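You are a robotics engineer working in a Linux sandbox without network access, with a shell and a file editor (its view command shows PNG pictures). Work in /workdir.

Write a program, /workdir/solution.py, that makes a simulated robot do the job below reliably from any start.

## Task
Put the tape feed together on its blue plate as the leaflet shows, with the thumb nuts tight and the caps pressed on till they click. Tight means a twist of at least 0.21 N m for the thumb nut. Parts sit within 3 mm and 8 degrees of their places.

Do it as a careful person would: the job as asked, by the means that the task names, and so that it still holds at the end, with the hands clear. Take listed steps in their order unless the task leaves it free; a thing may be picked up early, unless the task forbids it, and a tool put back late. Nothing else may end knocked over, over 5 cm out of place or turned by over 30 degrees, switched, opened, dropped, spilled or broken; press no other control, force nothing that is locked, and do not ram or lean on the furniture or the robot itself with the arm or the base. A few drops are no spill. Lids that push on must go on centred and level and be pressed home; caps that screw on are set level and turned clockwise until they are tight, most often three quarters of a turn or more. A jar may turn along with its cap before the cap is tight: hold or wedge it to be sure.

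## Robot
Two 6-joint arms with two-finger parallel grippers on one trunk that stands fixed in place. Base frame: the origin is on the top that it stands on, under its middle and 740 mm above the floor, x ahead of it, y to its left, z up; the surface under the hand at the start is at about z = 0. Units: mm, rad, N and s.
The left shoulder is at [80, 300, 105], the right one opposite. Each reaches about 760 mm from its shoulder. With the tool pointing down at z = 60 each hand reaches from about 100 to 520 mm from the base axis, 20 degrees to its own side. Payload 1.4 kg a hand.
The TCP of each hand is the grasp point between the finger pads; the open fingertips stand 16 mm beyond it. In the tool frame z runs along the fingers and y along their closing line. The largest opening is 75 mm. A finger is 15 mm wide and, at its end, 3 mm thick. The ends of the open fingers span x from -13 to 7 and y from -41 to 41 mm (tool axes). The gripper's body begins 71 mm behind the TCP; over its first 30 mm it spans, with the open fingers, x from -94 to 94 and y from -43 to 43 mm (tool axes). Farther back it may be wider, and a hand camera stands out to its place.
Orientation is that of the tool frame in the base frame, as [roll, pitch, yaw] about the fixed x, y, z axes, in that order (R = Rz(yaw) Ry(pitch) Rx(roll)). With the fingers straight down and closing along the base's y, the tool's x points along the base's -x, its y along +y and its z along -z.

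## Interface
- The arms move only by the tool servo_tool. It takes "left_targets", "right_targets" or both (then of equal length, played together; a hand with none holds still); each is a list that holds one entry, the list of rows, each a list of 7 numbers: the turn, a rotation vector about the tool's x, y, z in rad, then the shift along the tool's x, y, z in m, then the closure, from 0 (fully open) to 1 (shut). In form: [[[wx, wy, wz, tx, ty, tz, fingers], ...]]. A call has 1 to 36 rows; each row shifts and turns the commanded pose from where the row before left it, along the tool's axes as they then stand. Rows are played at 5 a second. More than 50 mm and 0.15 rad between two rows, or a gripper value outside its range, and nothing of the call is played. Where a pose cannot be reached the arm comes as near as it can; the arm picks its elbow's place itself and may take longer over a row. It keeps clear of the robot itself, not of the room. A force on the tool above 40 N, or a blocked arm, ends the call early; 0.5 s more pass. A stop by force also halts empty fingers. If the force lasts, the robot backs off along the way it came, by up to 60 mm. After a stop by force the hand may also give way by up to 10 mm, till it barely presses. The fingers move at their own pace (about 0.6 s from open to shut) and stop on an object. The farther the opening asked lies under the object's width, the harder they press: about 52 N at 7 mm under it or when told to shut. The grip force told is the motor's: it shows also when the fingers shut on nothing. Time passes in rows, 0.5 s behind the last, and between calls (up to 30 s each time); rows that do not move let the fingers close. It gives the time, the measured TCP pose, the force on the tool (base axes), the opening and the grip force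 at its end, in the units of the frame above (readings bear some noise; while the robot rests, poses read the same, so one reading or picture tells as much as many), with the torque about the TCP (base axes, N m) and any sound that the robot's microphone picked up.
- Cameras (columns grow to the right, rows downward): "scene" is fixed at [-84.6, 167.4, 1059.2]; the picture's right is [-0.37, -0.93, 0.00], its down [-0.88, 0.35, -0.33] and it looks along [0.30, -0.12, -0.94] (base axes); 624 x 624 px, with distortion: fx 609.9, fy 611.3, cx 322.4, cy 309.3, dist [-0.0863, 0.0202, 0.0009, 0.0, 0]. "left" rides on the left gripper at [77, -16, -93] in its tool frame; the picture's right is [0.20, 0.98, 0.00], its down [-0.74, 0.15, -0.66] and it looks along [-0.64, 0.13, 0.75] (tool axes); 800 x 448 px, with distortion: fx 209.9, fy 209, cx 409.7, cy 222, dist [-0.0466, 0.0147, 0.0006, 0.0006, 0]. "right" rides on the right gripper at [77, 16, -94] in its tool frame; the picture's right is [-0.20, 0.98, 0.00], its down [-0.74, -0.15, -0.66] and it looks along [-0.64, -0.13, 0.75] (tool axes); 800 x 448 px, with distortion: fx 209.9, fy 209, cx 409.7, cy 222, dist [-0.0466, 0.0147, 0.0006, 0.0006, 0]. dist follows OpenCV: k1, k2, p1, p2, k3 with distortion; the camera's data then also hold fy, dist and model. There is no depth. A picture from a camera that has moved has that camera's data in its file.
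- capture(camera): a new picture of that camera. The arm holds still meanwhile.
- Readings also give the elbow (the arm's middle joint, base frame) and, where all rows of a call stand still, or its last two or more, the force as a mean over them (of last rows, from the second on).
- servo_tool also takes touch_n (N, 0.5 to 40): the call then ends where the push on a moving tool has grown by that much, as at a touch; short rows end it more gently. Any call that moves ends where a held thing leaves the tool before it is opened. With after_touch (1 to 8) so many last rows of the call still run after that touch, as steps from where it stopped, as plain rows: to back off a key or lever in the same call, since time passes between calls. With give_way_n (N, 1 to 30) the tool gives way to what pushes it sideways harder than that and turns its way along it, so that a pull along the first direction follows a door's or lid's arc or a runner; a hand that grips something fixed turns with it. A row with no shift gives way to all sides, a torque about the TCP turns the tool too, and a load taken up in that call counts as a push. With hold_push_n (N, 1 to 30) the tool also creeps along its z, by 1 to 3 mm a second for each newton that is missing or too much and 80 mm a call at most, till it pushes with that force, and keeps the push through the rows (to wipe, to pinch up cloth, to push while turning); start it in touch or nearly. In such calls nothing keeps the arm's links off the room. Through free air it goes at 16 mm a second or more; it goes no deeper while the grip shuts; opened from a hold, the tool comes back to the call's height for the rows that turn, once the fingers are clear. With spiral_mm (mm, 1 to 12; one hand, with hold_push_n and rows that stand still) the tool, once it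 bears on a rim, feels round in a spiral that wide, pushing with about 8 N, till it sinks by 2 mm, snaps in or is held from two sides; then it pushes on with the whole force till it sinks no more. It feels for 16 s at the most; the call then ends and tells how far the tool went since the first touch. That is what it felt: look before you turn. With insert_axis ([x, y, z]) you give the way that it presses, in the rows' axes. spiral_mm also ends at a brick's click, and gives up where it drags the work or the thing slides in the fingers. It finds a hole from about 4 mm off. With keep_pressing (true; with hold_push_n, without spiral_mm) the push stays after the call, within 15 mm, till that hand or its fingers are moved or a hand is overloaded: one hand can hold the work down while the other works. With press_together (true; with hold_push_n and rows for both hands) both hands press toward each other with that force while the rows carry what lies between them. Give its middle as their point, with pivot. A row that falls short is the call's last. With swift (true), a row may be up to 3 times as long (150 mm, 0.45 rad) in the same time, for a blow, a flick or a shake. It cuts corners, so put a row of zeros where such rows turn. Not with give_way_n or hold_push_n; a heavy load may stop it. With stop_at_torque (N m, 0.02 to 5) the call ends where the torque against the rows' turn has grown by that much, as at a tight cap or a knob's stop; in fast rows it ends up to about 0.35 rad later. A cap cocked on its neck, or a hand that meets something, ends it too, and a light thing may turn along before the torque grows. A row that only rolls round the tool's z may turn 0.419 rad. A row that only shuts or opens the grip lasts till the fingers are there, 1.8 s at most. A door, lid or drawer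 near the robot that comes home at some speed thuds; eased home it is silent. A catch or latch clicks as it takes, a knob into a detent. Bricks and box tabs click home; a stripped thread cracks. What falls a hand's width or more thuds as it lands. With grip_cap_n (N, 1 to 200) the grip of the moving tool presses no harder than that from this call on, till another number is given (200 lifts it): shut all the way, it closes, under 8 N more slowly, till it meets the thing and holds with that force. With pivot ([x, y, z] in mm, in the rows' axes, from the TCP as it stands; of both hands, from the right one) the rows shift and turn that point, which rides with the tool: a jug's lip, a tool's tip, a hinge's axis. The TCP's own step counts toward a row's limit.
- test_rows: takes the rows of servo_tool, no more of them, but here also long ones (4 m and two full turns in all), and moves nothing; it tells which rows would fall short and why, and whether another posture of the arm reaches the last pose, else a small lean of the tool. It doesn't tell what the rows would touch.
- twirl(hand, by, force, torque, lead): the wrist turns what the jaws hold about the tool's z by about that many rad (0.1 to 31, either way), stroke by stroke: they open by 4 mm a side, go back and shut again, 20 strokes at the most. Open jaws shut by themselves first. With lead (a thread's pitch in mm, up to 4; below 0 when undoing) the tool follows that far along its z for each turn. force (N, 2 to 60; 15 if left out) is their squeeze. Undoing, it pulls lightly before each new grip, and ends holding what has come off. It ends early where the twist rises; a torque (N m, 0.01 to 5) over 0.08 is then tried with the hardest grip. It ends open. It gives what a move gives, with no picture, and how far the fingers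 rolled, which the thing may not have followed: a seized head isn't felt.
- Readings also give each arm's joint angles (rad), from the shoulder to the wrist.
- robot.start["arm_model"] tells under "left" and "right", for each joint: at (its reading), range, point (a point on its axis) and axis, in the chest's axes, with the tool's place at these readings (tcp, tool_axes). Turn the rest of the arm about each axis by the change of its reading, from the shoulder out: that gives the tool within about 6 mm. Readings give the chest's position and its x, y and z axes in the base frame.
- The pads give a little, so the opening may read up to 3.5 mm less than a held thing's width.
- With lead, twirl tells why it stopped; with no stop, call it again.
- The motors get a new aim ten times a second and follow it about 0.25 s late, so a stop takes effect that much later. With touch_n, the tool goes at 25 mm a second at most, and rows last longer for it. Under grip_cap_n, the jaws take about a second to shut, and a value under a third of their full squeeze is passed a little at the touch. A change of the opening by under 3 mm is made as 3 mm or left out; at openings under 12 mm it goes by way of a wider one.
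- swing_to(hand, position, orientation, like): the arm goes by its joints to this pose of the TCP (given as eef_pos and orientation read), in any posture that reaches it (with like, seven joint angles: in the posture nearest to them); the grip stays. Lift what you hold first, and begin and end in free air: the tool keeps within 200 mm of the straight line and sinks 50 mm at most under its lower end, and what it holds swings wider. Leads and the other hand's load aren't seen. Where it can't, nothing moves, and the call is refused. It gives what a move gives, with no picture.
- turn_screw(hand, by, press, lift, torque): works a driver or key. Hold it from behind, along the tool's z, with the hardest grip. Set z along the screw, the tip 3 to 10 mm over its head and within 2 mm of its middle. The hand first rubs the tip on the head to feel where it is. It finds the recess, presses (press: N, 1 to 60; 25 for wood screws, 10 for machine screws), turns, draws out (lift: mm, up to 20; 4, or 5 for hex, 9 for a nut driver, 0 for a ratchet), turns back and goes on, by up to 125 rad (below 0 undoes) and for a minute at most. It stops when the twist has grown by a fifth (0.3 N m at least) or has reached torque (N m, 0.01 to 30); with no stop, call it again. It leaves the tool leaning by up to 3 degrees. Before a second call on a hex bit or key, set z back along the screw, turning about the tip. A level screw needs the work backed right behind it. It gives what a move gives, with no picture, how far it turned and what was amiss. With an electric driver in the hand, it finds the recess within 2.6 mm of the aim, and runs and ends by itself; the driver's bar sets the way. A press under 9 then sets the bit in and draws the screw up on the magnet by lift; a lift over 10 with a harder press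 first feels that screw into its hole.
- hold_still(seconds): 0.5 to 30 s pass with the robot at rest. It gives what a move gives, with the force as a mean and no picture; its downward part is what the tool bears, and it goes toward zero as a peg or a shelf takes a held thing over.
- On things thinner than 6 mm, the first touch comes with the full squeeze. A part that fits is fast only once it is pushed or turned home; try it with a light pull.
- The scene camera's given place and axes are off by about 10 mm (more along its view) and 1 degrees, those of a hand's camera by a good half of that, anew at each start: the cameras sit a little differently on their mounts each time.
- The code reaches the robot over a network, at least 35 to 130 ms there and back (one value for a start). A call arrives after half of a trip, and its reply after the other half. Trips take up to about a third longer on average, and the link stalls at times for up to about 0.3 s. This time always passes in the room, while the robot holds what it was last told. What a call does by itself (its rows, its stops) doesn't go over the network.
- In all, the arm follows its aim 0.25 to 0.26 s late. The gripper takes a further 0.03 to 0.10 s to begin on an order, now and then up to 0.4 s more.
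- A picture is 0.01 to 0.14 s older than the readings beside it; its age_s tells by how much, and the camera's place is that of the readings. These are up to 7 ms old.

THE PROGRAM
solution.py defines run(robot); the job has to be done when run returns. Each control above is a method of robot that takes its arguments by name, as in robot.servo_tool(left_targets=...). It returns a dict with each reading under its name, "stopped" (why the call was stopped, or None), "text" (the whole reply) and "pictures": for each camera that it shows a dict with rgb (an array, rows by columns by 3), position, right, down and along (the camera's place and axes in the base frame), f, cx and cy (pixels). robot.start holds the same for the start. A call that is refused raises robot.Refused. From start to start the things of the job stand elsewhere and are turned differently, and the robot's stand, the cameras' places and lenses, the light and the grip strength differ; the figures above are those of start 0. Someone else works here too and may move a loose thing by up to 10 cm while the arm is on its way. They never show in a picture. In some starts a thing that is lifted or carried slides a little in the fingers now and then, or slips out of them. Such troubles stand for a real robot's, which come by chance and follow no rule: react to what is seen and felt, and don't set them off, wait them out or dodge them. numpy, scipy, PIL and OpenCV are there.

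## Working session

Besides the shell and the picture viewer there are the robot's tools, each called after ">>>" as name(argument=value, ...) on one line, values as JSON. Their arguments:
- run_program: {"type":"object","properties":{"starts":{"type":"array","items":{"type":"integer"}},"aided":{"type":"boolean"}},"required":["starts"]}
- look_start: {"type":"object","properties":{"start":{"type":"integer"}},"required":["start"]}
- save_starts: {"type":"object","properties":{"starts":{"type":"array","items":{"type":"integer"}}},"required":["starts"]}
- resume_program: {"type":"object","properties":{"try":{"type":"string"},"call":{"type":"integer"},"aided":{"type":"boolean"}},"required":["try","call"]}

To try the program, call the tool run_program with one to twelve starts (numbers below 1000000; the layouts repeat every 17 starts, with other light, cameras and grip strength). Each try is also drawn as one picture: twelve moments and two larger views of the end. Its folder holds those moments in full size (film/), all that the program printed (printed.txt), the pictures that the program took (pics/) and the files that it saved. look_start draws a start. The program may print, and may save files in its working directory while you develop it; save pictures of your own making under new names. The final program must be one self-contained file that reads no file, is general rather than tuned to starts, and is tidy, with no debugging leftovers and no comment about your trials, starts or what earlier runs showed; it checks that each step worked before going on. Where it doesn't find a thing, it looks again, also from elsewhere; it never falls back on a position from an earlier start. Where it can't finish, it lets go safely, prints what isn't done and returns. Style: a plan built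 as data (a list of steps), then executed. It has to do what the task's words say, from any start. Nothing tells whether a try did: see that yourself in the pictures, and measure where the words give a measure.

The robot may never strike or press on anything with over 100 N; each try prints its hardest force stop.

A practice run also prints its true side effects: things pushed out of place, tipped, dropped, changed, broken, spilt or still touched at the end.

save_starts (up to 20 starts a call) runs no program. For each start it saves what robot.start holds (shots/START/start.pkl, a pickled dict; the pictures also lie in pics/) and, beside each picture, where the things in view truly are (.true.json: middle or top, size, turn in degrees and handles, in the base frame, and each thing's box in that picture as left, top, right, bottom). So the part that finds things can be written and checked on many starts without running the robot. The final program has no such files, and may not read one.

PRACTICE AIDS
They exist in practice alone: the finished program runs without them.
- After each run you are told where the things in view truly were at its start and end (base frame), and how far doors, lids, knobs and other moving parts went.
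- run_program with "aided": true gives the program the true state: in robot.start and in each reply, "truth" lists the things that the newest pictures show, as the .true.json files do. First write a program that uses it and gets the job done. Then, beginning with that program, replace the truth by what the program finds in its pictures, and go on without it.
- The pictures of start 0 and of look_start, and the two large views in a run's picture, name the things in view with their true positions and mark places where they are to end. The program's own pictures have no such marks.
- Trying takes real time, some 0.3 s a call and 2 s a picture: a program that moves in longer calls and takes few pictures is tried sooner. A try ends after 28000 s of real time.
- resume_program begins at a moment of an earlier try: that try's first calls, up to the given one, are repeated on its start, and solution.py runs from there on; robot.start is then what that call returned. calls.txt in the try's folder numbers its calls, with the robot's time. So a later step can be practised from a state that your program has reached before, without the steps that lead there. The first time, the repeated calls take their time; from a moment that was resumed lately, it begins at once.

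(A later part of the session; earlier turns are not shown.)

```bash
cd /workdir && ls && wc -l src/*.py && cat mk.sh && cat dev/e7.py
```

```text
dev
mk.sh
old
pics
runs
shots
solution.py
src
start0
v
  257 src/a_geometry.py
  131 src/b_kit.py
  311 src/c_vision.py
  137 src/d_model.py
  217 src/e_hand.py
  177 src/f_bench.py
  202 src/g_plan.py
  268 src/h_steps.py
  133 src/i_run.py
 1833 total
#!/bin/bash
cd /workdir; cat src/*.py "$@" > solution.py; python -c "import ast;ast.parse(open('solution.py').read())"

# experiment: lay parts on their sides, then find and right them
def lay_down(bench,kind):
    part=min(bench.sightings(kind),key=lambda p:abs(p.pose.p[0]-300)); grip=kind.grips[-1]; best=None
    for hold in holds(bench.hands,kind,[grip]):
        if min(abs(hold.lean-0.7),abs(hold.lean-0.57))>0.01: continue
        R=turn(heading(grip.yaw+np.pi/2)*(1.27 if hold.lean>0.65 else -1.27)); tw=Pose(-UP*(kind.points@R[2]).min(),R)
        take=at_loose_part(bench,hold,part)
        if take.cost==np.inf: continue
        give=min((best_stance(bench,hold,Pose(s),hold.hover,hold.wide,tw,any_way=True) for s in handy_spots(bench,REEL,[hold])[:12]),key=lambda s:s.cost)
        if best is None or take.cost+give.cost<best.cost: best=Move(take.cost+give.cost,part,hold,take.pose,give.pose,False)
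    log('lay',_fmt(best)); hold=best.hold; hand=hold.hand
    pick_up(bench,best); pose=best.target
    bench.send(hand, pose.shifted(UP*hold.hover)@hand.load.pose.inverse); hand.settle(pose.shifted(UP*12)@hand.load.pose.inverse,2.5)
    lower(hand,pose,4); let_go(hold,hold.hover); TAG[0]+=':laid'; hand.look(); TAG[0]=TAG[0][:-5]
def _run(robot):
    bench=Bench(robot); bench.get_ready()
    for n in (11,6,12,14,0,4):
        step=PLAN[n]; kind=step.kind; TAG[0]=str(n); log('STEP',n,step)
        try:
            lay_down(bench,kind); hidden=bench.sightings(kind); bench.survey(kind)
            SHOTS.append(dict(SHOTS[-1],pic=robot.capture(camera='scene')['pictures']['scene'],cam=_pk(bench.scene_pose),tag='%d:scene'%n,loose=[(b.shape.name,*_pk(b.pose),b.score) for b in bench.loose]))
            for _ in range(5):
                parts=[p for p in bench.loose if kind in (p.shape,p.shape.upright) and all(flat_gap(p.pose.p,h.pose.p)>20 for h in hidden)]
                log('parts',_fmt(parts))
                if not parts: break
                move=allowed_move(bench,step,parts[:1])
                try:
                    pick_up(bench,move)
                    if move.final:
                        held=move.hold.as_held(); set_down(bench,held,plan_spot(bench,held,held).pose); break
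                    set_down(bench,move.hold,move.target)
                except Mishap as m: recover(bench,move.hold,move.source)
        except Exception: log(traceback.format_exc())
    bench.park()
```

```bash
cd /workdir && cat src/a_geometry.py src/b_kit.py
```

```text
"""Puts the tape feed together on its blue plate, in the order of the leaflet.

Lengths are in mm and angles in rad. Things are found by fitting their outlines to the pictures.
The plate, whose shape is known, serves to work out where each hand truly is.
"""
import itertools
from contextlib import suppress
from dataclasses import dataclass, field, replace
from functools import cache, cached_property

import cv2
import numpy as np

UP = np.array([0.0, 0.0, 1.0])
AMPLE = 20.0


# ---------------------------------------------------------------- poses and shapes

def turn(vector):
    """Rotation matrix of a rotation vector."""
    return cv2.Rodrigues(np.asarray(vector, float))[0]


def turn_vector(R):
    """Rotation vector of a rotation matrix."""
    axis = np.array([R[2, 1] - R[1, 2], R[0, 2] - R[2, 0], R[1, 0] - R[0, 1]]) / 2
    sine, cosine = np.linalg.norm(axis), (np.trace(R) - 1) / 2
    if cosine < -0.99:
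        return cv2.Rodrigues(R)[0].ravel()
    return axis * (np.arctan2(sine, cosine) / sine if sine > 1e-9 else 1.0)


def turn_onto(a, b):
    """The shortest rotation that takes the unit vector a to the unit vector b."""
    axis = np.cross(a, b)
    sine = np.linalg.norm(axis)
    return turn(axis / sine * np.arctan2(sine, a @ b)) if sine > 1e-9 else np.eye(3)


def wrap(angle, period=2 * np.pi):
    return (angle + period / 2) % period - period / 2


def unit(v):
    return v / np.maximum(np.linalg.norm(v, axis=-1, keepdims=True), 1e-9)


def heading(bearing):
    return np.array([np.cos(bearing), np.sin(bearing), 0.0])


def flat_gap(a, b):
    """Distance between two points as seen from above."""
    return float(np.hypot(a[0] - b[0], a[1] - b[1]))


class Pose:
    """A rigid placing: a @ b chains two of them, and pose(points) maps points."""

    def __init__(self, p=(0, 0, 0), R=None):
        self.p = np.array(p, float)
        self.R = np.eye(3) if R is None else R

    @staticmethod
    def upright(p, yaw=0.0):
        return Pose(p, turn(UP * yaw))

    def __call__(self, points):
        return np.asarray(points, float) @ self.R.T + self.p

    def __matmul__(self, other):
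        return Pose(self(other.p), self.R @ other.R)

    @property
    def inverse(self):
        return Pose(-self.p @ self.R, self.R.T)

    @property
    def yaw(self):
        return float(np.arctan2(-self.R[0, 1], self.R[1, 1]))

    @property
    def tilt(self):
        return float(np.arccos(np.clip(self.R[2, 2], -1, 1)))

    def shifted(self, by):
        return Pose(self.p + by, self.R)

    def nudged(self, twist):
        """Shifted by twist[:3] and turned by twist[3:] about its own origin, in the outer axes."""
        return Pose(self.p + twist[:3], turn(twist[3:]) @ self.R)

    def twist_to(self, other):
        return np.r_[other.p - self.p, turn_vector(other.R @ self.R.T)]


def segment(a, b, step):
    """Points and tangents along a straight edge."""
    a, b = np.array(a, float), np.array(b, float)
    count = max(1, int(np.linalg.norm(b - a) / step))
    points = a + (b - a) * ((np.arange(count) + 0.5) / count)[:, None]
    return points, np.tile(unit(b - a), (count, 1))


def circle(x, y, z, r, step):
    """Points and tangents round a level circle."""
    count = max(10, int(2 * np.pi * r / step))
    angle = np.arange(count) * 2 * np.pi / count
    c, s = np.cos(angle), np.sin(angle)
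    return np.c_[x + r * c, y + r * s, np.full(count, z)], np.c_[-s, c, np.zeros(count)]


@dataclass(frozen=True)
class Drum:
    """An upright cylinder."""
    r: float
    z0: float
    z1: float
    x: float = 0.0
    y: float = 0.0

    def distance(self, points):
        radial = np.hypot(points[:, 0] - self.x, points[:, 1] - self.y) - self.r
        axial = np.maximum(self.z0 - points[:, 2], points[:, 2] - self.z1)
        return np.hypot(np.maximum(radial, 0), np.maximum(axial, 0)) + np.minimum(np.maximum(radial, axial), 0)

    def cuts(self, eye, points, swell):
        """Which of the lines from the eye to the points pass through it."""
        o, d = eye[:2] - (self.x, self.y), points - eye + 1e-9
        a, b = (d[:, :2] ** 2).sum(1), d[:, :2] @ o
        square = b * b - a * (o @ o - (self.r + swell) ** 2)
        root = np.sqrt(np.maximum(square, 0))
        ends = (np.array([[self.z0 - swell], [self.z1 + swell]]) - eye[2]) / d[:, 2]
        enter = np.maximum(np.maximum((-b - root) / a, ends.min(0)), 0)
        leave = np.minimum(np.minimum((root - b) / a, ends.max(0)), 1)
        return (square > 0) & (enter < leave)

    def edges(self, eye, step):
        found = [circle(self.x, self.y, z, self.r, step) for z in (self.z0, self.z1)]
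        away = flat_gap(eye, (self.x, self.y))
        if away > self.r and self.z1 - self.z0 > 5:
            for sign in (-1, 1):
                angle = np.arctan2(eye[1] - self.y, eye[0] - self.x) + sign * np.arccos(self.r / away)
                x, y = self.x + self.r * np.cos(angle), self.y + self.r * np.sin(angle)
                found.append(segment((x, y, self.z0), (x, y, self.z1), step * 1.5))
        return found


class Prism:
    """A convex solid between two level rectangles, each given as (x0, x1, y0, y1, z)."""

    def __init__(self, one, other):
        self.corners = np.array([[(x0, y0, z), (x1, y0, z), (x1, y1, z), (x0, y1, z)]
                                 for x0, x1, y0, y1, z in (one, other)], float)
        a, b = self.corners
        self.z1 = max(one[4], other[4])
        normals = np.vstack([np.cross(np.roll(a, -1, 0) - a, b - a), UP, UP])
        anchors = np.vstack([a, a[0], b[0]])
        inward = ((self.corners.mean((0, 1)) - anchors) * normals).sum(1) > 0
        self.normals = unit(np.where(inward[:, None], -normals, normals))
        self.offsets = (self.normals * anchors).sum(1)

    def distance(self, points):
        return (points @ self.normals.T - self.offsets).max(1)

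    def cuts(self, eye, points, swell):
        """Which of the lines from the eye to the points pass through it."""
        rate = (points - eye) @ self.normals.T + 1e-9
        meet = (self.offsets + swell - self.normals @ eye) / rate
        return np.where(rate < 0, meet, 0).max(1) < np.minimum(np.where(rate > 0, meet, 1).min(1), 1)

    def edges(self, eye, step):
        a, b = self.corners
        return [segment(p, q, step) for i in range(4)
                for p, q in ((a[i - 1], a[i]), (b[i - 1], b[i]), (a[i], b[i]))]


def block(x0, x1, y0, y1, z0, z1):
    return Prism((x0, x1, y0, y1, z0), (x0, x1, y0, y1, z1))


class Tipped:
    """A solid that has been tipped over into a pose."""
    z1 = np.inf

    def __init__(self, solid, pose):
        self.solid, self.pose, self.back = solid, pose, pose.inverse

    def distance(self, points):
        return self.solid.distance(self.back(points))

    def cuts(self, eye, points, swell):
        return self.solid.cuts(self.back(eye), self.back(points), swell)

    def edges(self, eye, step):
        return [(self.pose(points), tangents @ self.back.R) for points, tangents in self.solid.edges(self.back(eye), step)]


@dataclass(eq=False)
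class Shape:
    """Solids in their own frame, the colours they may show and the circles (x, y, z, r) drawn on them."""
    solids: list
    hues: str = 'black'
    marks: list = field(default_factory=list)

    @cached_property
    def points(self):
        return self.edges(np.zeros(3), 7)[0]

    @cached_property
    def bounds(self):
        return self.points.min(0), self.points.max(0)

    @cached_property
    def round(self):
        return all(isinstance(solid, Drum) and solid.x == solid.y == 0 for solid in self.solids)

    @property
    def height(self):
        return self.bounds[1][2]

    def cuts(self, eye, points, swell):
        return np.any([solid.cuts(eye, points, swell) for solid in self.solids], axis=0)

    def edges(self, eye, step):
        found = [edge for solid in self.solids for edge in solid.edges(eye, step)]
        found += [circle(*mark, step) for mark in self.marks]
        return np.vstack([edge[0] for edge in found]), np.vstack([edge[1] for edge in found])


@dataclass(eq=False)
class Body:
    """A shape that stands somewhere."""
    shape: Shape
    pose: Pose

    @property
    def points(self):
        return self.pose(self.shape.points)

    @property
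    def middle(self):
        return self.pose(UP * self.shape.height / 2)

    def gap(self, points, floor):
        """How near the nearest of the points comes to those of its solids that rise above the floor."""
        local, (low, high) = self.pose.inverse(points), self.shape.bounds
        local = local[((local > low - AMPLE) & (local < high + AMPLE)).all(1)]
        solids = [solid for solid in self.shape.solids if len(local) and self.pose.p[2] + solid.z1 > floor]
        return min([AMPLE] + [solid.distance(local).min() for solid in solids])

    def cuts(self, eye, points, swell):
        back = self.pose.inverse
        return self.shape.cuts(back(eye), back(points), swell)


# ---------------------------------------------------------------- the kit and the gripper

# Colours as (log red/green, log blue/green, log brightness) against the green top, each with its spread.
HUES = {
    'top': ((0.0, -0.01, -0.15), (0.05, 0.06, 0.6)),
    'blue': ((0.03, 0.30, 0.0), (0.04, 0.06, 0.6)),
    'steel': ((0.12, 0.20, 0.5), (0.03, 0.04, 0.35)),
    'black': ((0.12, 0.19, -0.85), (0.08, 0.09, 0.3)),
    'white': ((0.15, 0.11, 0.6), (0.03, 0.035, 0.35)),
    'cream': ((0.2, -0.02, 0.55), (0.04, 0.06, 0.4)),
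    'brass': ((0.3, -0.75, 0.3), (0.13, 0.28, 0.6)),
    'orange': ((0.78, -0.5, 0.4), (0.12, 0.16, 0.5)),
    'green': ((-0.52, -0.18, -0.3), (0.16, 0.08, 0.5)),
    'red': ((1.0, 0.05, 0.2), (0.25, 0.12, 0.5)),
}

DECK = 12.0
SPINDLE, NEAR_GUIDE, FAR_GUIDE = (15.2, 80.75), (-48.25, 18.2), (45.35, -12.0)
NEAR_AXLE, FAR_AXLE, PINS = (-27.1, -66.3), (27.3, -66.3), ((-19.2, -116.7), (19.2, -116.7))
PLATE = Shape([block(-74.9, 74.9, -130, 130, 0, DECK), block(-11.6, 11.6, 130, 152.4, 0, 4.2),
               block(-11.6, 11.6, -152.4, -130, 0, 4.2), Drum(3.8, DECK, 74.9, *SPINDLE)]
              + [Drum(r, DECK, z, *at) for at in (NEAR_GUIDE, FAR_GUIDE) for r, z in ((8.8, 19.9), (3.8, 53.5))]
              + [Drum(r, DECK, z, *at) for at in (NEAR_AXLE, FAR_AXLE) for r, z in ((6.4, 44.2), (3.8, 70.4))]
              + [Drum(2.8, DECK, 27, *at) for at in PINS], 'blue')
# The leaflet's face, and the room that it takes up together with its stand.
SHEET = Shape([Prism((0, 0.5, -211.5, 211.5, 5.5), (151, 151.5, -211.5, 211.5, 268))], 'cream white')
LEAFLET = Shape([Prism((-3, 200, -211.5, 211.5, 0), (151, 200, -211.5, 211.5, 268))])


@dataclass(frozen=True)
class Grip:
    """A way to take a part: its width there, the fingertips' height, the hand's turn and how far short of the middle.

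    With a skew or a slant the fingers come down that far off square, and turn the part as they shut.
    spare is how much wider than the part they are opened.
    """
    width: float
    tips: float
    yaw: float = 0.0
    back: float = 0.0
    skew: float = 0.0
    slant: float = 0.0
    spare: float = 24.0

    @property
    def twist(self):
        """How the part moves as the fingers shut."""
        point = self.tips * UP - self.back * heading(self.yaw)
        return Pose(point, turn(self.skew * UP) @ turn(self.slant * heading(self.yaw))) @ Pose(-point)


@dataclass(eq=False)
class Kind(Shape):
    """A kind of part, with the origin in the middle of its foot. One that lies on its side knows its upright kind."""
    name: str = ''
    grips: list = field(default_factory=list)
    soft: bool = False
    upright: 'Kind' = None

    @property
    def period(self):
        """The turn after which a part that is not round looks the same again."""
        return 2 * np.pi if self.upright else np.pi

    @property
    def makeshifts(self):
        """Grips that do for getting a part out of a tight or far place."""
        tight, reach = replace(self.grips[0], spare=12), self.bounds[1][0] - 9
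        if self.round or self.upright:
            return [tight] + [replace(tight, tips=tight.tips + 1.5 + tight.width / 12, slant=way * 0.22) for way in (-1, 1)]
        return [tight] + [replace(self.grips[0], back=min(reach, 25), skew=way * 0.33, slant=way * 0.22 * (tight.tips > 6))
                          for way in (0, -1, 1)]

    @cached_property
    def on_its_side(self):
        """This kind as it lies when it has tipped over about its last grip's closing line, with its top toward x."""
        grip = self.grips[-1]
        R = turn([0, np.pi / 2, 0]) @ turn(-grip.yaw * UP)
        pose = Pose((-min(self.height / 2 + 1, 11), 0, -(self.points @ R[2]).min()), R)
        return Kind([Tipped(solid, pose) for solid in self.solids], self.hues, [], self.name + ' on its side',
                    [Grip(grip.width, pose.p[2] - 7, yaw) for yaw in (0, np.pi)], self.soft, self)


WASHER = Kind([Drum(20.05, 0, 8)], 'red', [(0, 0, 8, 4.5)], 'brake washer', [Grip(40, 1.5)], soft=True)
PLATTER = Kind([Drum(38.9, 1.8, 2.4), Drum(11.75, 2.4, 23)], 'steel white', [(0, 0, 23, 4.5)], 'platter', [Grip(24, 7)])
REEL = Kind([Drum(29, 0, 19)], 'cream white', [(0, 0, 19, 15.6)], 'reel', [Grip(57.5, 4)])
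KEEPER = Kind([Drum(35, 0, 3), Drum(11.8, 3, 16)], 'black', [(0, 0, 16, 4.5)], 'keeper', [Grip(23.5, 5.5)])
BUSH = Kind([Drum(11.9, 0, 10)], 'brass', [(0, 0, 10, 7.1)], 'bush', [Grip(24, 2)])
DRIVE_ROLLER, PINCH_ROLLER = (Kind([Drum(25.6, 0, 22)], hue, [(0, 0, 22, 13.7), (0, 0, 22, 7.1)], name, [Grip(51, 5)])
                              for hue, name in (('green', 'drive roller'), ('orange', 'pinch roller')))
BRIDGE = Kind([block(-43.8, 43.8, -13, 13, 9.4, 10)], 'steel white', [(x, 0, 10, 4.6) for x in (-27.1, 27.1)],
              'bridge', [Grip(26, 2)])
GUIDE_ROLLER = Kind([Drum(16, 0, 2), Drum(12, 2, 22), Drum(16, 22, 24)], 'white cream steel', [(0, 0, 24, 4.5)],
                    'guide roller', [Grip(32, 1)])
TAPE_GUIDE = Kind([block(-28.2, 28.2, -9, 9, 0, 20), block(-11, -2.3, -9, 9, 20, 40), block(2.3, 11, -9, 9, 20, 40)],
                  'brass', [(x, 0, 20, 3.6) for x in (-19.2, 19.2)], 'tape guide', [Grip(18, 8), Grip(56.4, 5, np.pi / 2)])
NUT = Kind([Drum(7, 0, 4.8), Drum(13.5, 4.8, 15)], 'brass', [(0, 0, 15, 4.15)], 'thumb nut', [Grip(27.5, 5)])
CAP = Kind([Drum(8.95, 0, 12.9)], 'red', [], 'cap', [Grip(17.7, 2)])
KINDS = (WASHER, PLATTER, REEL, KEEPER, BUSH, DRIVE_ROLLER, PINCH_ROLLER, BRIDGE, GUIDE_ROLLER, TAPE_GUIDE, NUT, CAP)

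# A finger in the tool frame, from its tip up: z, x of its far edge, y of its inner and outer face.
FINGER_LEVELS = ((16, -4.2, 0.1, 2.56), (0, -18.5, 0.16, 5.45), (-11.7, -29.1, 0.94, 7.54),
                 (-32, -47.3, 2.17, 15.97), (-54, -75, 3.3, 25.1), (-71, -94, 3.3, 25.1))
FINGER_FRONT, FINGER_TIP, WIDEST = 7.0, 16.0, 75.0


def fingers(opening):
    """Both fingers in the tool frame."""
    def section(level, sign):
        z, far, inner, outer = level
        return far, FINGER_FRONT, sign * (opening / 2 + inner), sign * (opening / 2 + outer), z
    return Shape([Prism(section(a, sign), section(b, sign))
                  for sign in (-1, 1) for a, b in zip(FINGER_LEVELS, FINGER_LEVELS[1:])])


@cache
def gripper_points(opening, outward):
    """Points on the fingers, body, camera and wrist of the left (outward 1) or right gripper, in the tool frame."""
    levels, points = np.array(FINGER_LEVELS[::-1]), []
    for z in (16, 12, 7, 1, -6, -13, -21, -30, -39, -48, -58):
        far, inner, outer = (np.interp(z, levels[:, 0], levels[:, i]) for i in (1, 2, 3))
        points += [(x, sign * (opening / 2 + y), z) for x in np.linspace(far, FINGER_FRONT, int((19 - far) / 7))
                   for y in (inner, outer) for sign in (-1, 1)]
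    half = max(44, opening / 2 + 26)
    points += itertools.product(range(-96, 17, 14), np.linspace(-half, half, 9), [-70])
    points += itertools.product((-96, -40, 16), (-half, 0, half), [-85])
    points += itertools.product((66, 81, 96), np.array([0, 16, 32]) * -outward, (-82, -100, -116))
    points += [(x, -12 * outward, -95) for x in (25, 38, 52)]
    return np.vstack([points] + [circle(-42, 0, z, 34, 20)[0] for z in (-105, -135, -170, -210)])
```

```bash
cd /workdir && cat src/c_vision.py src/d_model.py
```

```text
# ---------------------------------------------------------------- pictures

def camera_pose(picture):
    """The camera's pose as the picture tells it."""
    u, _, v = np.linalg.svd(np.array([picture['right'], picture['down'], picture['along']], float).T)
    return Pose(picture['position'], u @ v)


def stiffness(shift, spin):
    """Information matrix of a pose that is known to within these spreads (one, or one per axis)."""
    return np.diag(1 / np.r_[np.broadcast_to(shift, 3), np.broadcast_to(spin, 3)] ** 2)


def carry(lever):
    """Takes a twist about one point to the same motion as a twist about a point that lies a lever away."""
    matrix = np.eye(6)
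    matrix[:3, 3:] = np.cross(np.eye(3), lever).T
    return matrix


def sample(image, pixels):
    pixels = pixels.astype(np.float32)
    return cv2.remap(image, pixels[..., 0], pixels[..., 1], cv2.INTER_LINEAR, borderMode=cv2.BORDER_REPLICATE)


class Shot:
    """A picture, where it was taken from, and which colour each pixel shows."""

    def __init__(self, picture, pose):
        self.pose = pose
        self.focal = np.array([picture['f'], picture.get('fy', picture['f'])], float)
        self.centre = np.array([picture['cx'], picture['cy']], float)
        self.distortion = np.r_[np.array(picture.get('dist', []), float), np.zeros(5)][:5]
        rgb = np.asarray(picture['rgb'], np.float32)
        self.size = np.array(rgb.shape[1::-1])
        self.tone = (rgb / 255) ** 1.6
        self.hues = self._classify(np.log(cv2.GaussianBlur(rgb, (0, 0), 0.7) + 3))

    def _classify(self, logs):
        x, y = np.meshgrid(np.arange(60.0, 560, 8), np.arange(-480.0, 360, 8))
        pixels = self.project(np.stack([x, y, 0 * x], -1))
        top = sample(logs, pixels)[self.shows(pixels)]
        if len(top) < 50:
            top = logs[::8, ::8].reshape(-1, 3)
        green = top[:, 1] - (top[:, 0] + top[:, 2]) / 2
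        logs = logs - np.median(top[green > np.percentile(green, 85) - 0.07], axis=0)
        red, green, blue = cv2.split(logs)
        traits = red - green, blue - green, np.maximum(np.maximum(red, green), blue)
        best, hues = np.full(red.shape, 16, np.float32), np.full(red.shape, -1, np.int8)
        for index, (means, spreads) in enumerate(HUES.values()):
            gap = sum(((trait - mean) / spread) ** 2 for trait, mean, spread in zip(traits, means, spreads))
            hues[gap < best] = index
            best = np.minimum(best, gap)
        return hues

    def mask(self, hues):
        return np.isin(self.hues, [list(HUES).index(hue) for hue in hues.split()]).astype(np.float32)

    def from_above(self, hues, points):
        """How much of these colours the picture shows at each of a grid of points."""
        pixels = self.project(points)
        return sample(self.mask(hues), pixels) * self.shows(pixels)

    def blobs(self, hues):
        """The convex outlines of the patches of these colours."""
        mask = cv2.morphologyEx(self.mask(hues).astype(np.uint8), cv2.MORPH_OPEN, np.ones((2, 2), np.uint8))
        rims = cv2.findContours(mask, cv2.RETR_EXTERNAL, cv2.CHAIN_APPROX_SIMPLE)[0]
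        hulls = [cv2.convexHull(rim).astype(np.float32) - 0.5 for rim in rims]
        return [hull for hull in hulls if cv2.contourArea(hull) > 20]

    def hull(self, body):
        return cv2.convexHull(self.project(body.points).astype(np.float32))

    def project(self, points):
        local = (points - self.pose.p) @ self.pose.R
        x, y = (np.clip(local[..., i] / np.maximum(local[..., 2], 1e-3), -4, 4) for i in (0, 1))
        k1, k2, p1, p2, k3 = self.distortion
        r2 = x * x + y * y
        gain = 1 + r2 * (k1 + r2 * (k2 + r2 * k3))
        bent = np.stack([x * gain + 2 * p1 * x * y + p2 * (r2 + 2 * x * x),
                         y * gain + p1 * (r2 + 2 * y * y) + 2 * p2 * x * y], -1)
        return np.where(local[..., 2:] > 1, bent * self.focal + self.centre, -1e4)

    def on_level(self, pixels, z):
        """Where the lines of sight of these pixels meet the level z; not a number where they never do."""
        matrix = np.array([[self.focal[0], 0, self.centre[0]], [0, self.focal[1], self.centre[1]], [0, 0, 1]])
        flat = cv2.undistortPointsIter(np.asarray(pixels, float).reshape(-1, 1, 2), matrix, self.distortion,
                                       None, None, (cv2.TERM_CRITERIA_COUNT, 30, 0))[:, 0]
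        rays = np.c_[flat, np.ones(len(flat))] @ self.pose.R.T
        return self.pose.p + rays * ((z - self.pose.p[2]) / np.where(rays[:, 2] < -0.05, rays[:, 2], np.nan))[:, None]

    def grain(self, point):
        """How many mm a pixel spans at that point."""
        return float(np.linalg.norm(point - self.pose.p) / self.focal[0])

    def shows(self, pixels, margin=3):
        return ((pixels > margin) & (pixels < self.size - 1 - margin)).all(-1)


class Outline:
    """Points on those edges of a body that a shot should show, each with the direction across its edge.

    On the silhouette that direction points outward.
    """

    def __init__(self, shot, body, screens):
        shape, eye = body.shape, body.pose.inverse(shot.pose.p)
        pixel = np.linalg.norm(eye) / shot.focal[0]
        points, tangents = shape.edges(eye, 1.6 * pixel)
        world = body.pose(points)
        pixels = shot.project(world)
        keep = shot.shows(pixels, 4) & ~shape.cuts(eye, points, -0.25)
        self.expected = int(keep.sum())
        for screen in screens:
            keep &= ~screen.cuts(shot.pose.p, world + 4 * unit(shot.pose.p - world), pixel)
        self.points, self.pixels, world = points[keep], pixels[keep], world[keep]
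        across = unit(np.cross(tangents[keep], self.points - eye)) * pixel
        hits = [shape.cuts(eye, eye + 3 * (self.points + by * across - eye), 0) for by in (0.2, -0.2, 2.5, -2.5)]
        self.rim = hits[0] != hits[1]
        across[hits[0] & self.rim] *= -1
        along = shot.project(world + 0.1 * tangents[keep] @ body.pose.R.T) - self.pixels
        self.weights = np.minimum(np.linalg.norm(along, axis=1) * 10 * pixel, 1) * (self.rim | (hits[2] & hits[3]))
        self.normals = unit(along[:, ::-1] * (-1, 1))
        outward = shot.project(body.pose(self.points + across)) - self.pixels
        self.normals[(outward * self.normals).sum(1) < 0] *= -1

    def profiles(self, image, steps):
        lines = self.pixels[:, None] + self.normals[:, None] * steps[:, None]
        sideways = (self.normals[:, ::-1] * (-0.8, 0.8))[:, None]
        return (sample(image, lines - sideways) + sample(image, lines) + sample(image, lines + sideways)) / 3

    def colour_steps(self, mask, reach):
        """How far out from each silhouette point the body's colour ends, and how clearly."""
        steps = np.arange(-reach - 3.0, reach + 3.5)
        sums = np.cumsum(np.pad(self.profiles(mask, steps), ((0, 0), (1, 0))), axis=1)
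        drops = (sums[:, 3:-4] - sums[:, :-7] - sums[:, 7:] + sums[:, 4:-3]) / 3
        best = (drops - 0.3 * np.abs(steps[3:-3]) / reach).argmax(1)
        return steps[3:-3][best], self.rim * (drops[np.arange(len(best)), best] > 0.5)

    def sharp_steps(self, tone, reach):
        """How far across from each point the picture has an edge, to a fraction of a pixel, and how clearly."""
        steps = np.arange(-reach - 1.75, reach + 2, 0.5)
        lines = self.profiles(tone, steps)
        slopes = np.linalg.norm(lines[:, 3:] - lines[:, :-3], axis=2)
        middles, rows = steps[:-3] + 0.75, np.arange(len(lines))
        peaks = (slopes[:, 2:-2] >= slopes[:, 1:-3]) & (slopes[:, 2:-2] >= slopes[:, 3:-1])
        score = peaks * slopes[:, 2:-2] * np.exp(-(middles[2:-2] / reach) ** 2 * 1.5)
        best = score.argmax(1) + 2
        before, peak, after = (slopes[rows, best + i] for i in (-2, 0, 2))
        offsets = middles[best] + np.clip(0.5 * (after - before) / np.maximum(2 * peak - before - after, 1e-6), -0.6, 0.6)
        contrast = peak / (np.linalg.norm(lines[rows, best + 1] + lines[rows, best + 2], axis=1) / 2 + 0.06)
        return offsets, peaks.any(1) * np.clip((contrast - 0.06) / 0.12, 0, 1)


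@dataclass
class Fit:
    """A pose that was fitted to a picture, and how well the picture bears it out."""
    pose: Pose
    information: np.ndarray
    support: float = 0.0
    colour: float = 0.0
    share: float = 0.0


def fit_body(shot, body, prior, screens=(), coarse=(5,), fine=(2.5, 1.5, 1.5), start=None, select=None):
    """Moves a body till its edges lie on those in the picture: by its colour first, then finely.

    coarse and fine tell how many pixels to search in each round. The prior holds the body to where it was given,
    and select may rule out points of its shape.
    """
    pose, mask = start or body.pose, shot.mask(body.shape.hues)
    if body.shape.round:
        spin = np.r_[0, 0, 0, body.pose.R[:, 2]]
        prior = prior + 1e8 * np.outer(spin, spin)
    for stage, reach in enumerate((*coarse, *fine)):
        outline = Outline(shot, Body(body.shape, pose), screens)
        if len(outline.points) < 8:
            return Fit(body.pose, np.zeros((6, 6)))
        wanted = outline.weights * (select(outline.points) if select else 1)
        sides = outline.profiles(mask, np.array([-3.0, -2, 2, 3]))
        coloured = sides[:, :2].max(1) > sides[:, 2:].min(1) + 0.3
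        if stage < len(coarse):
            offsets, trust = outline.colour_steps(mask, reach)
        else:
            offsets, trust = outline.sharp_steps(shot.tone, reach)
            trust = trust * np.where(outline.rim & ~coloured, 0.15, 1)
        targets, swell = outline.pixels + outline.normals * offsets[:, None], 0.0
        for _ in range(4):
            world = pose(outline.points)
            pixels = shot.project(world)
            misses = ((targets - pixels) * outline.normals).sum(1) - swell * outline.rim
            rates = ((shot.project(world[:, None] + 0.01 * np.eye(3)) - pixels[:, None]) * outline.normals[:, None]).sum(2) * 100
            rates = np.c_[rates, np.cross(world - pose.p, rates), outline.rim]
            weights = wanted * trust / ((reach / 4) ** 2 + misses ** 2) / 3
            seen = rates.T @ (rates * weights[:, None])
            firmness = 1 / 0.12 ** 2 + 2 * seen[6, 6]
            seen[6, 6] += firmness
            pull = rates.T @ (weights * misses) + np.r_[prior @ pose.twist_to(body.pose), -swell * firmness]
            step = np.linalg.solve(seen + np.pad(prior, (0, 1)), pull)
            pose, swell = pose.nudged(step[:6]), swell + step[6]
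    borne = (np.abs(misses) < max(0.75, 0.75 / shot.grain(pose.p))) & (trust > 0.02)
    return Fit(pose, seen[:6, :6] - np.outer(seen[:6, 6], seen[6, :6]) / seen[6, 6],
               support=float(wanted @ borne / max(wanted.sum(), 1e-6)),
               colour=float(wanted @ (outline.rim & coloured) / max(wanted @ outline.rim, 1e-6)),
               share=len(outline.points) / max(outline.expected, 1))


def best_fit(shot, body, prior, screens=(), reach=8, start=None):
    """The better of two fits: one that goes by the body's colour first, and one by edges alone."""
    coarse = [by for by in (reach, reach / 2, reach / 5) if by > 4]
    fits = (fit_body(shot, body, prior, screens, coarse, start=start),
            fit_body(shot, body, prior, screens, (), (5, 3, 2, 1.5, 1.5), start))
    return max(fits, key=lambda fit: fit.support + 0.4 * fit.colour)


def camera_doubt(shot, body, shift, spin):
    """The prior for a body whose pose is known, in a picture whose camera is known only to within these spreads."""
    lever = carry(shot.pose.p - body.pose.p)
    return lever.T @ stiffness(shift, spin) @ lever


def find_plate(shot):
    """The plate's rough pose in a view from above, or None."""
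    x, y = np.meshgrid(np.arange(0.0, 700, 2), np.arange(-600.0, 600, 2))
    grid = np.stack([x, y, np.full_like(x, DECK)], -1)
    blue = (cv2.blur(shot.from_above('blue', grid), (5, 5)) > 0.5).astype(np.uint8)
    blue = cv2.morphologyEx(blue, cv2.MORPH_OPEN, np.ones((7, 7), np.uint8))
    count, labels = cv2.connectedComponents(blue)
    found = []
    for label in range(1, count):
        middle, (a, b), angle = cv2.minAreaRect(grid[labels == label][:, :2].astype(np.float32))
        misfit = abs(min(a, b) - 150) + abs(max(a, b) - 260)
        if misfit < 50:
            found.append((misfit, Pose.upright((*middle, 0), wrap(np.radians(angle + 90 * (a > b)), np.pi))))
    return min(found, key=lambda entry: entry[0])[1] if found else None


def find_leaflet(views):
    """The leaflet's pose, or None, from shots and their screens that are given in the plate's frame."""
    behind = np.mgrid[80:330:3, -420:420:3, 0:1][..., 0].T.astype(float)
    bare, paper = (sum(shot.from_above(hues, behind) for shot, _ in views) for hues in ('top', SHEET.hues))
    margin = cv2.morphologyEx((paper > 2 * bare + 2).astype(np.uint8), cv2.MORPH_OPEN, np.ones((40, 2), np.uint8))
    if not margin.any():
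        return None
    x, y, _ = behind[margin > 0].T
    y = y[x < x.min() + 30]
    pose, prior = Pose((x.min() - 12, (y.min() + y.max()) / 2, 0)), stiffness([6, 10, 0.05], [3e-4, 3e-4, 0.03])
    for shot, screens in views:
        fit = fit_body(shot, Body(SHEET, pose), prior, screens, (16, 8, 4), select=lambda points: points[:, 2] < 150)
        if fit.support > 0.6:
            pose, prior = fit.pose, prior + fit.information / 100
    return pose


def overlap(one, other):
    """How much of the area of two convex outlines they share."""
    areas = cv2.contourArea(one), cv2.contourArea(other)
    shared = min(cv2.intersectConvexConvex(one, other)[0], *areas)
    return shared / max(sum(areas) - shared, 1e-6)


def centroid(hull):
    moments = cv2.moments(hull)
    return np.array([moments['m10'], moments['m01']]) / moments['m00']


@dataclass(eq=False)
class Part(Body):
    """A loose part, how well a picture bore it out, and how many mm a pixel of that picture spanned there."""
    score: float = 0.0
    grain: float = np.inf


def match_part(shot, guess, screens, reach=5):
    """The part fitted to the picture near where it is guessed to stand."""
    fit = best_fit(shot, guess, stiffness([15, 15, 1.5], [0.004, 0.004, 0.2]), screens, reach)
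    outline = Outline(shot, Body(guess.shape, fit.pose), screens) if fit.share > 0.4 else None
    if outline is None or not outline.rim.any():
        return Part(guess.shape, guess.pose)
    alone = outline.profiles(shot.mask('top blue'), np.array([3.0]))[outline.rim].mean()
    score = fit.support * fit.colour * min(1, alone / 0.6) * min(1, fit.share / 0.85)
    return Part(guess.shape, fit.pose, score, shot.grain(fit.pose.p))


def guess_parts(shot, kind, plate, screens, grain):
    """Where patches of its colour and size hint at a part of this kind that stands on the top or on the plate."""
    for blob in shot.blobs(kind.hues):
        level = DECK * (plate.gap(shot.on_level(centroid(blob), DECK + kind.height / 2) * (1, 1, 0), 0) <= 0)
        middle = shot.on_level(centroid(blob), level + kind.height / 2)
        if not shot.grain(middle) < grain or any(screen.cuts(shot.pose.p, middle, 0)[0] for screen in screens):
            continue
        guesses = []
        for yaw in [0] if kind.round else np.arange(0, kind.period, np.pi / 12):
            body = Body(kind, Pose.upright((*middle[0, :2], level), yaw))
            body.pose.p += (middle - shot.on_level(centroid(shot.hull(body)), middle[0, 2]))[0]
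            guesses.append((overlap(blob, shot.hull(body)), body))
        guesses.sort(key=lambda guess: -guess[0])
        yield from (body for likeness, body in guesses[:4 if kind.upright else 1] if likeness > 0.4)


def find_parts(shot, kinds, plate, screens, grain, expected):
    """The loose parts that a picture shows, as far off as a pixel spans less than the grain."""
    matches = [match_part(shot, part, screens, 20) for part in expected]
    matches += [match_part(shot, guess, screens) for kind in kinds for guess in guess_parts(shot, kind, plate, screens, grain)]
    found = []
    for part in sorted(matches, key=lambda part: -part.score):
        if part.score > 0.4 and all(flat_gap(part.middle, other.middle) > 17 for other in found):
            found.append(part)
    return found


# ---------------------------------------------------------------- where the hands truly are

SIDES = ('left', 'right')
JOINTS = [0, 1, 3, 4, 5, 6]


def read_pose(reply, side):
    roll, pitch, yaw = reply[side + '_orientation']
    return Pose(reply[side + '_eef_pos'], turn([0, 0, yaw]) @ turn([0, pitch, 0]) @ turn([roll, 0, 0]))


class Chain:
    """The joints of an arm, as its readings have them."""

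    def __init__(self, start, side):
        model, chest = start['arm_model'][side], np.array(start['chest position'], float)
        axes = np.array(start['chest axes'], float)
        self.home, self.limits = np.array(model['at'])[JOINTS], np.array(model['range'])[JOINTS]
        self.points = np.array(model['point'])[JOINTS] @ axes + chest
        self.axes = unit(np.array(model['axis'])[JOINTS] @ axes)
        u, _, v = np.linalg.svd((np.array(model['tool_axes']) @ axes).T)
        self.tool = Pose(np.array(model['tcp']) @ axes + chest, u @ v)

    def forward(self, angles):
        """The tool's pose, and the twist that each joint gives it."""
        R, shift, axes, points = np.eye(3), np.zeros(3), [], []
        for axis, point, angle in zip(self.axes, self.points, angles - self.home):
            axes.append(R @ axis)
            points.append(R @ point + shift)
            R = R @ turn(axis * angle)
            shift = points[-1] - R @ point
        pose, axes = Pose(shift, R) @ self.tool, np.array(axes)
        return pose, np.vstack([np.cross(axes, pose.p - np.array(points)).T, axes.T])

    def bearing(self, point):
        return float(np.arctan2(*(point - self.points[0])[1::-1]))

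    def solve(self, pose, angles=None):
        """Joint angles for a pose, or None."""
        if angles is None:
            angles, bearing = self.home.copy(), self.bearing(pose.p)
            angles[0] = bearing * self.axes[0, 2]
            angles[5] = wrap(pose.yaw - bearing) * np.sign(self.axes[5, 2])
        scale = np.array([1, 1, 1, 200, 200, 200.0])
        for _ in range(25):
            at, twists = self.forward(angles)
            miss, twists = at.twist_to(pose) * scale, twists * scale[:, None]
            if miss @ miss < 1e-3:
                return angles
            step = np.linalg.solve(twists.T @ twists + 10 * np.eye(6), twists.T @ miss)
            angles = angles + step / max(1, np.abs(step).max() / 0.5)
        return None

    def slack(self, angles):
        """How far the nearest joint is from its end, or the elbow from being stretched."""
        ends = np.minimum(angles - self.limits[:, 0], self.limits[:, 1] - angles)
        return float(min(ends.min(), angles[2] - 0.45))


class Calibration:
    """The errors of both arms' joints and camera mounts, and the plate's pose, fitted to all views so far.

    Per arm the unknowns are six joint offsets, the sag of four joints and the twist of the camera's mount.
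    Then come the height and lean of the robot's stand, and the plate's shift and turn.
    """
    ARM = np.r_[0.015, 0.015, 0.02, 0.05, 0.05, 0.05, [0.012] * 4, [5.0] * 3, [0.008] * 3]
    SPREADS = np.r_[ARM, ARM, 3, 0.02, 0.02, 40, 40, 0.05]
    PLAY = stiffness(0.45, 0.0028)

    def __init__(self, start, plate):
        self.chains = {side: Chain(start, side) for side in SIDES}
        self.mounts = {side: read_pose(start, side).inverse @ camera_pose(start['pictures'][side]) for side in SIDES}
        self.first_plate, self.values, self.views = plate, np.zeros(len(self.SPREADS)), []

    def _own(self, side):
        return SIDES.index(side) * len(self.ARM) + np.arange(len(self.ARM))

    @property
    def plate(self):
        x, y, yaw = self.values[-3:]
        return self.first_plate.nudged(np.array([x, y, 0, 0, 0, yaw]))

    @property
    def stand(self):
        """The robot as it truly stands on the top."""
        return Pose().nudged(np.r_[0, 0, self.values[-6:-3], 0])

    def mount(self, side):
        """The camera in the tool frame."""
        return self.mounts[side].nudged(self.values[self._own(side)[10:]])

    def errors(self, side, angles):
        """True less read joint angles."""
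        own, twists = self.values[self._own(side)], self.chains[side].forward(angles)[1]
        return own[:6] - np.r_[0, own[6:10] * twists[2, 1:5] / 300, 0]

    def forward(self, side, angles):
        """The true pose of a tool at these joint readings."""
        return self.stand @ self.chains[side].forward(angles + self.errors(side, angles))[0]

    def tool(self, side, read, angles):
        """The true pose of a tool that is read as given."""
        return self.forward(side, angles) @ self.chains[side].forward(angles)[0].inverse @ read

    def add(self, side, fit, camera, reading=None):
        """Takes in a fit of the plate (with the arm's reading) or of the fingers, made for that camera pose."""
        local = np.kron(np.eye(2), camera.R.T)
        self.views.append((side, camera.inverse @ fit.pose, local @ fit.information @ local.T, reading))
        for _ in range(2):
            total, pull = np.diag(1 / self.SPREADS ** 2), -self.values / self.SPREADS ** 2
            for view in self.views:
                miss, rates, weight = self._compare(*view)
                weight = weight / (1 + miss @ weight @ miss / 25)
                total += rates.T @ weight @ rates
                pull += rates.T @ weight @ miss
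            self.values = self.values + np.linalg.solve(total, pull)

    def _compare(self, side, seen, information, reading):
        """The twist from the expected to the seen camera pose, its rates with the unknowns, and its weight."""
        own, rates = self._own(side), np.zeros((6, len(self.values)))
        tool, target = (self.tool(side, *reading), self.plate) if reading else (Pose(), Pose())
        camera = tool @ self.mount(side)
        rates[:, own[10:]] = np.kron(np.eye(2), tool.R)
        axes, to_target = np.kron(np.eye(2), camera.R), carry(target.p - camera.p)
        weight = to_target.T @ axes @ information @ axes.T @ to_target
        play = stiffness(0.1, 0.001)
        if reading:
            twists = self.chains[side].forward(reading[1])[1]
            rates[:, own[:6]] = carry(camera.p - tool.p) @ twists
            rates[:, own[6:10]] = -rates[:, own[1:5]] * twists[2, 1:5] / 300
            rates[:, -6:-3] = carry(camera.p)[:, 2:5]
            rates[:, -3:] = -carry(camera.p - target.p)[:, [0, 1, 5]]
            play = self.PLAY
        weight = weight - weight @ np.linalg.solve(weight + play, weight)
        return camera.twist_to(target @ seen.inverse), rates, weight
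```

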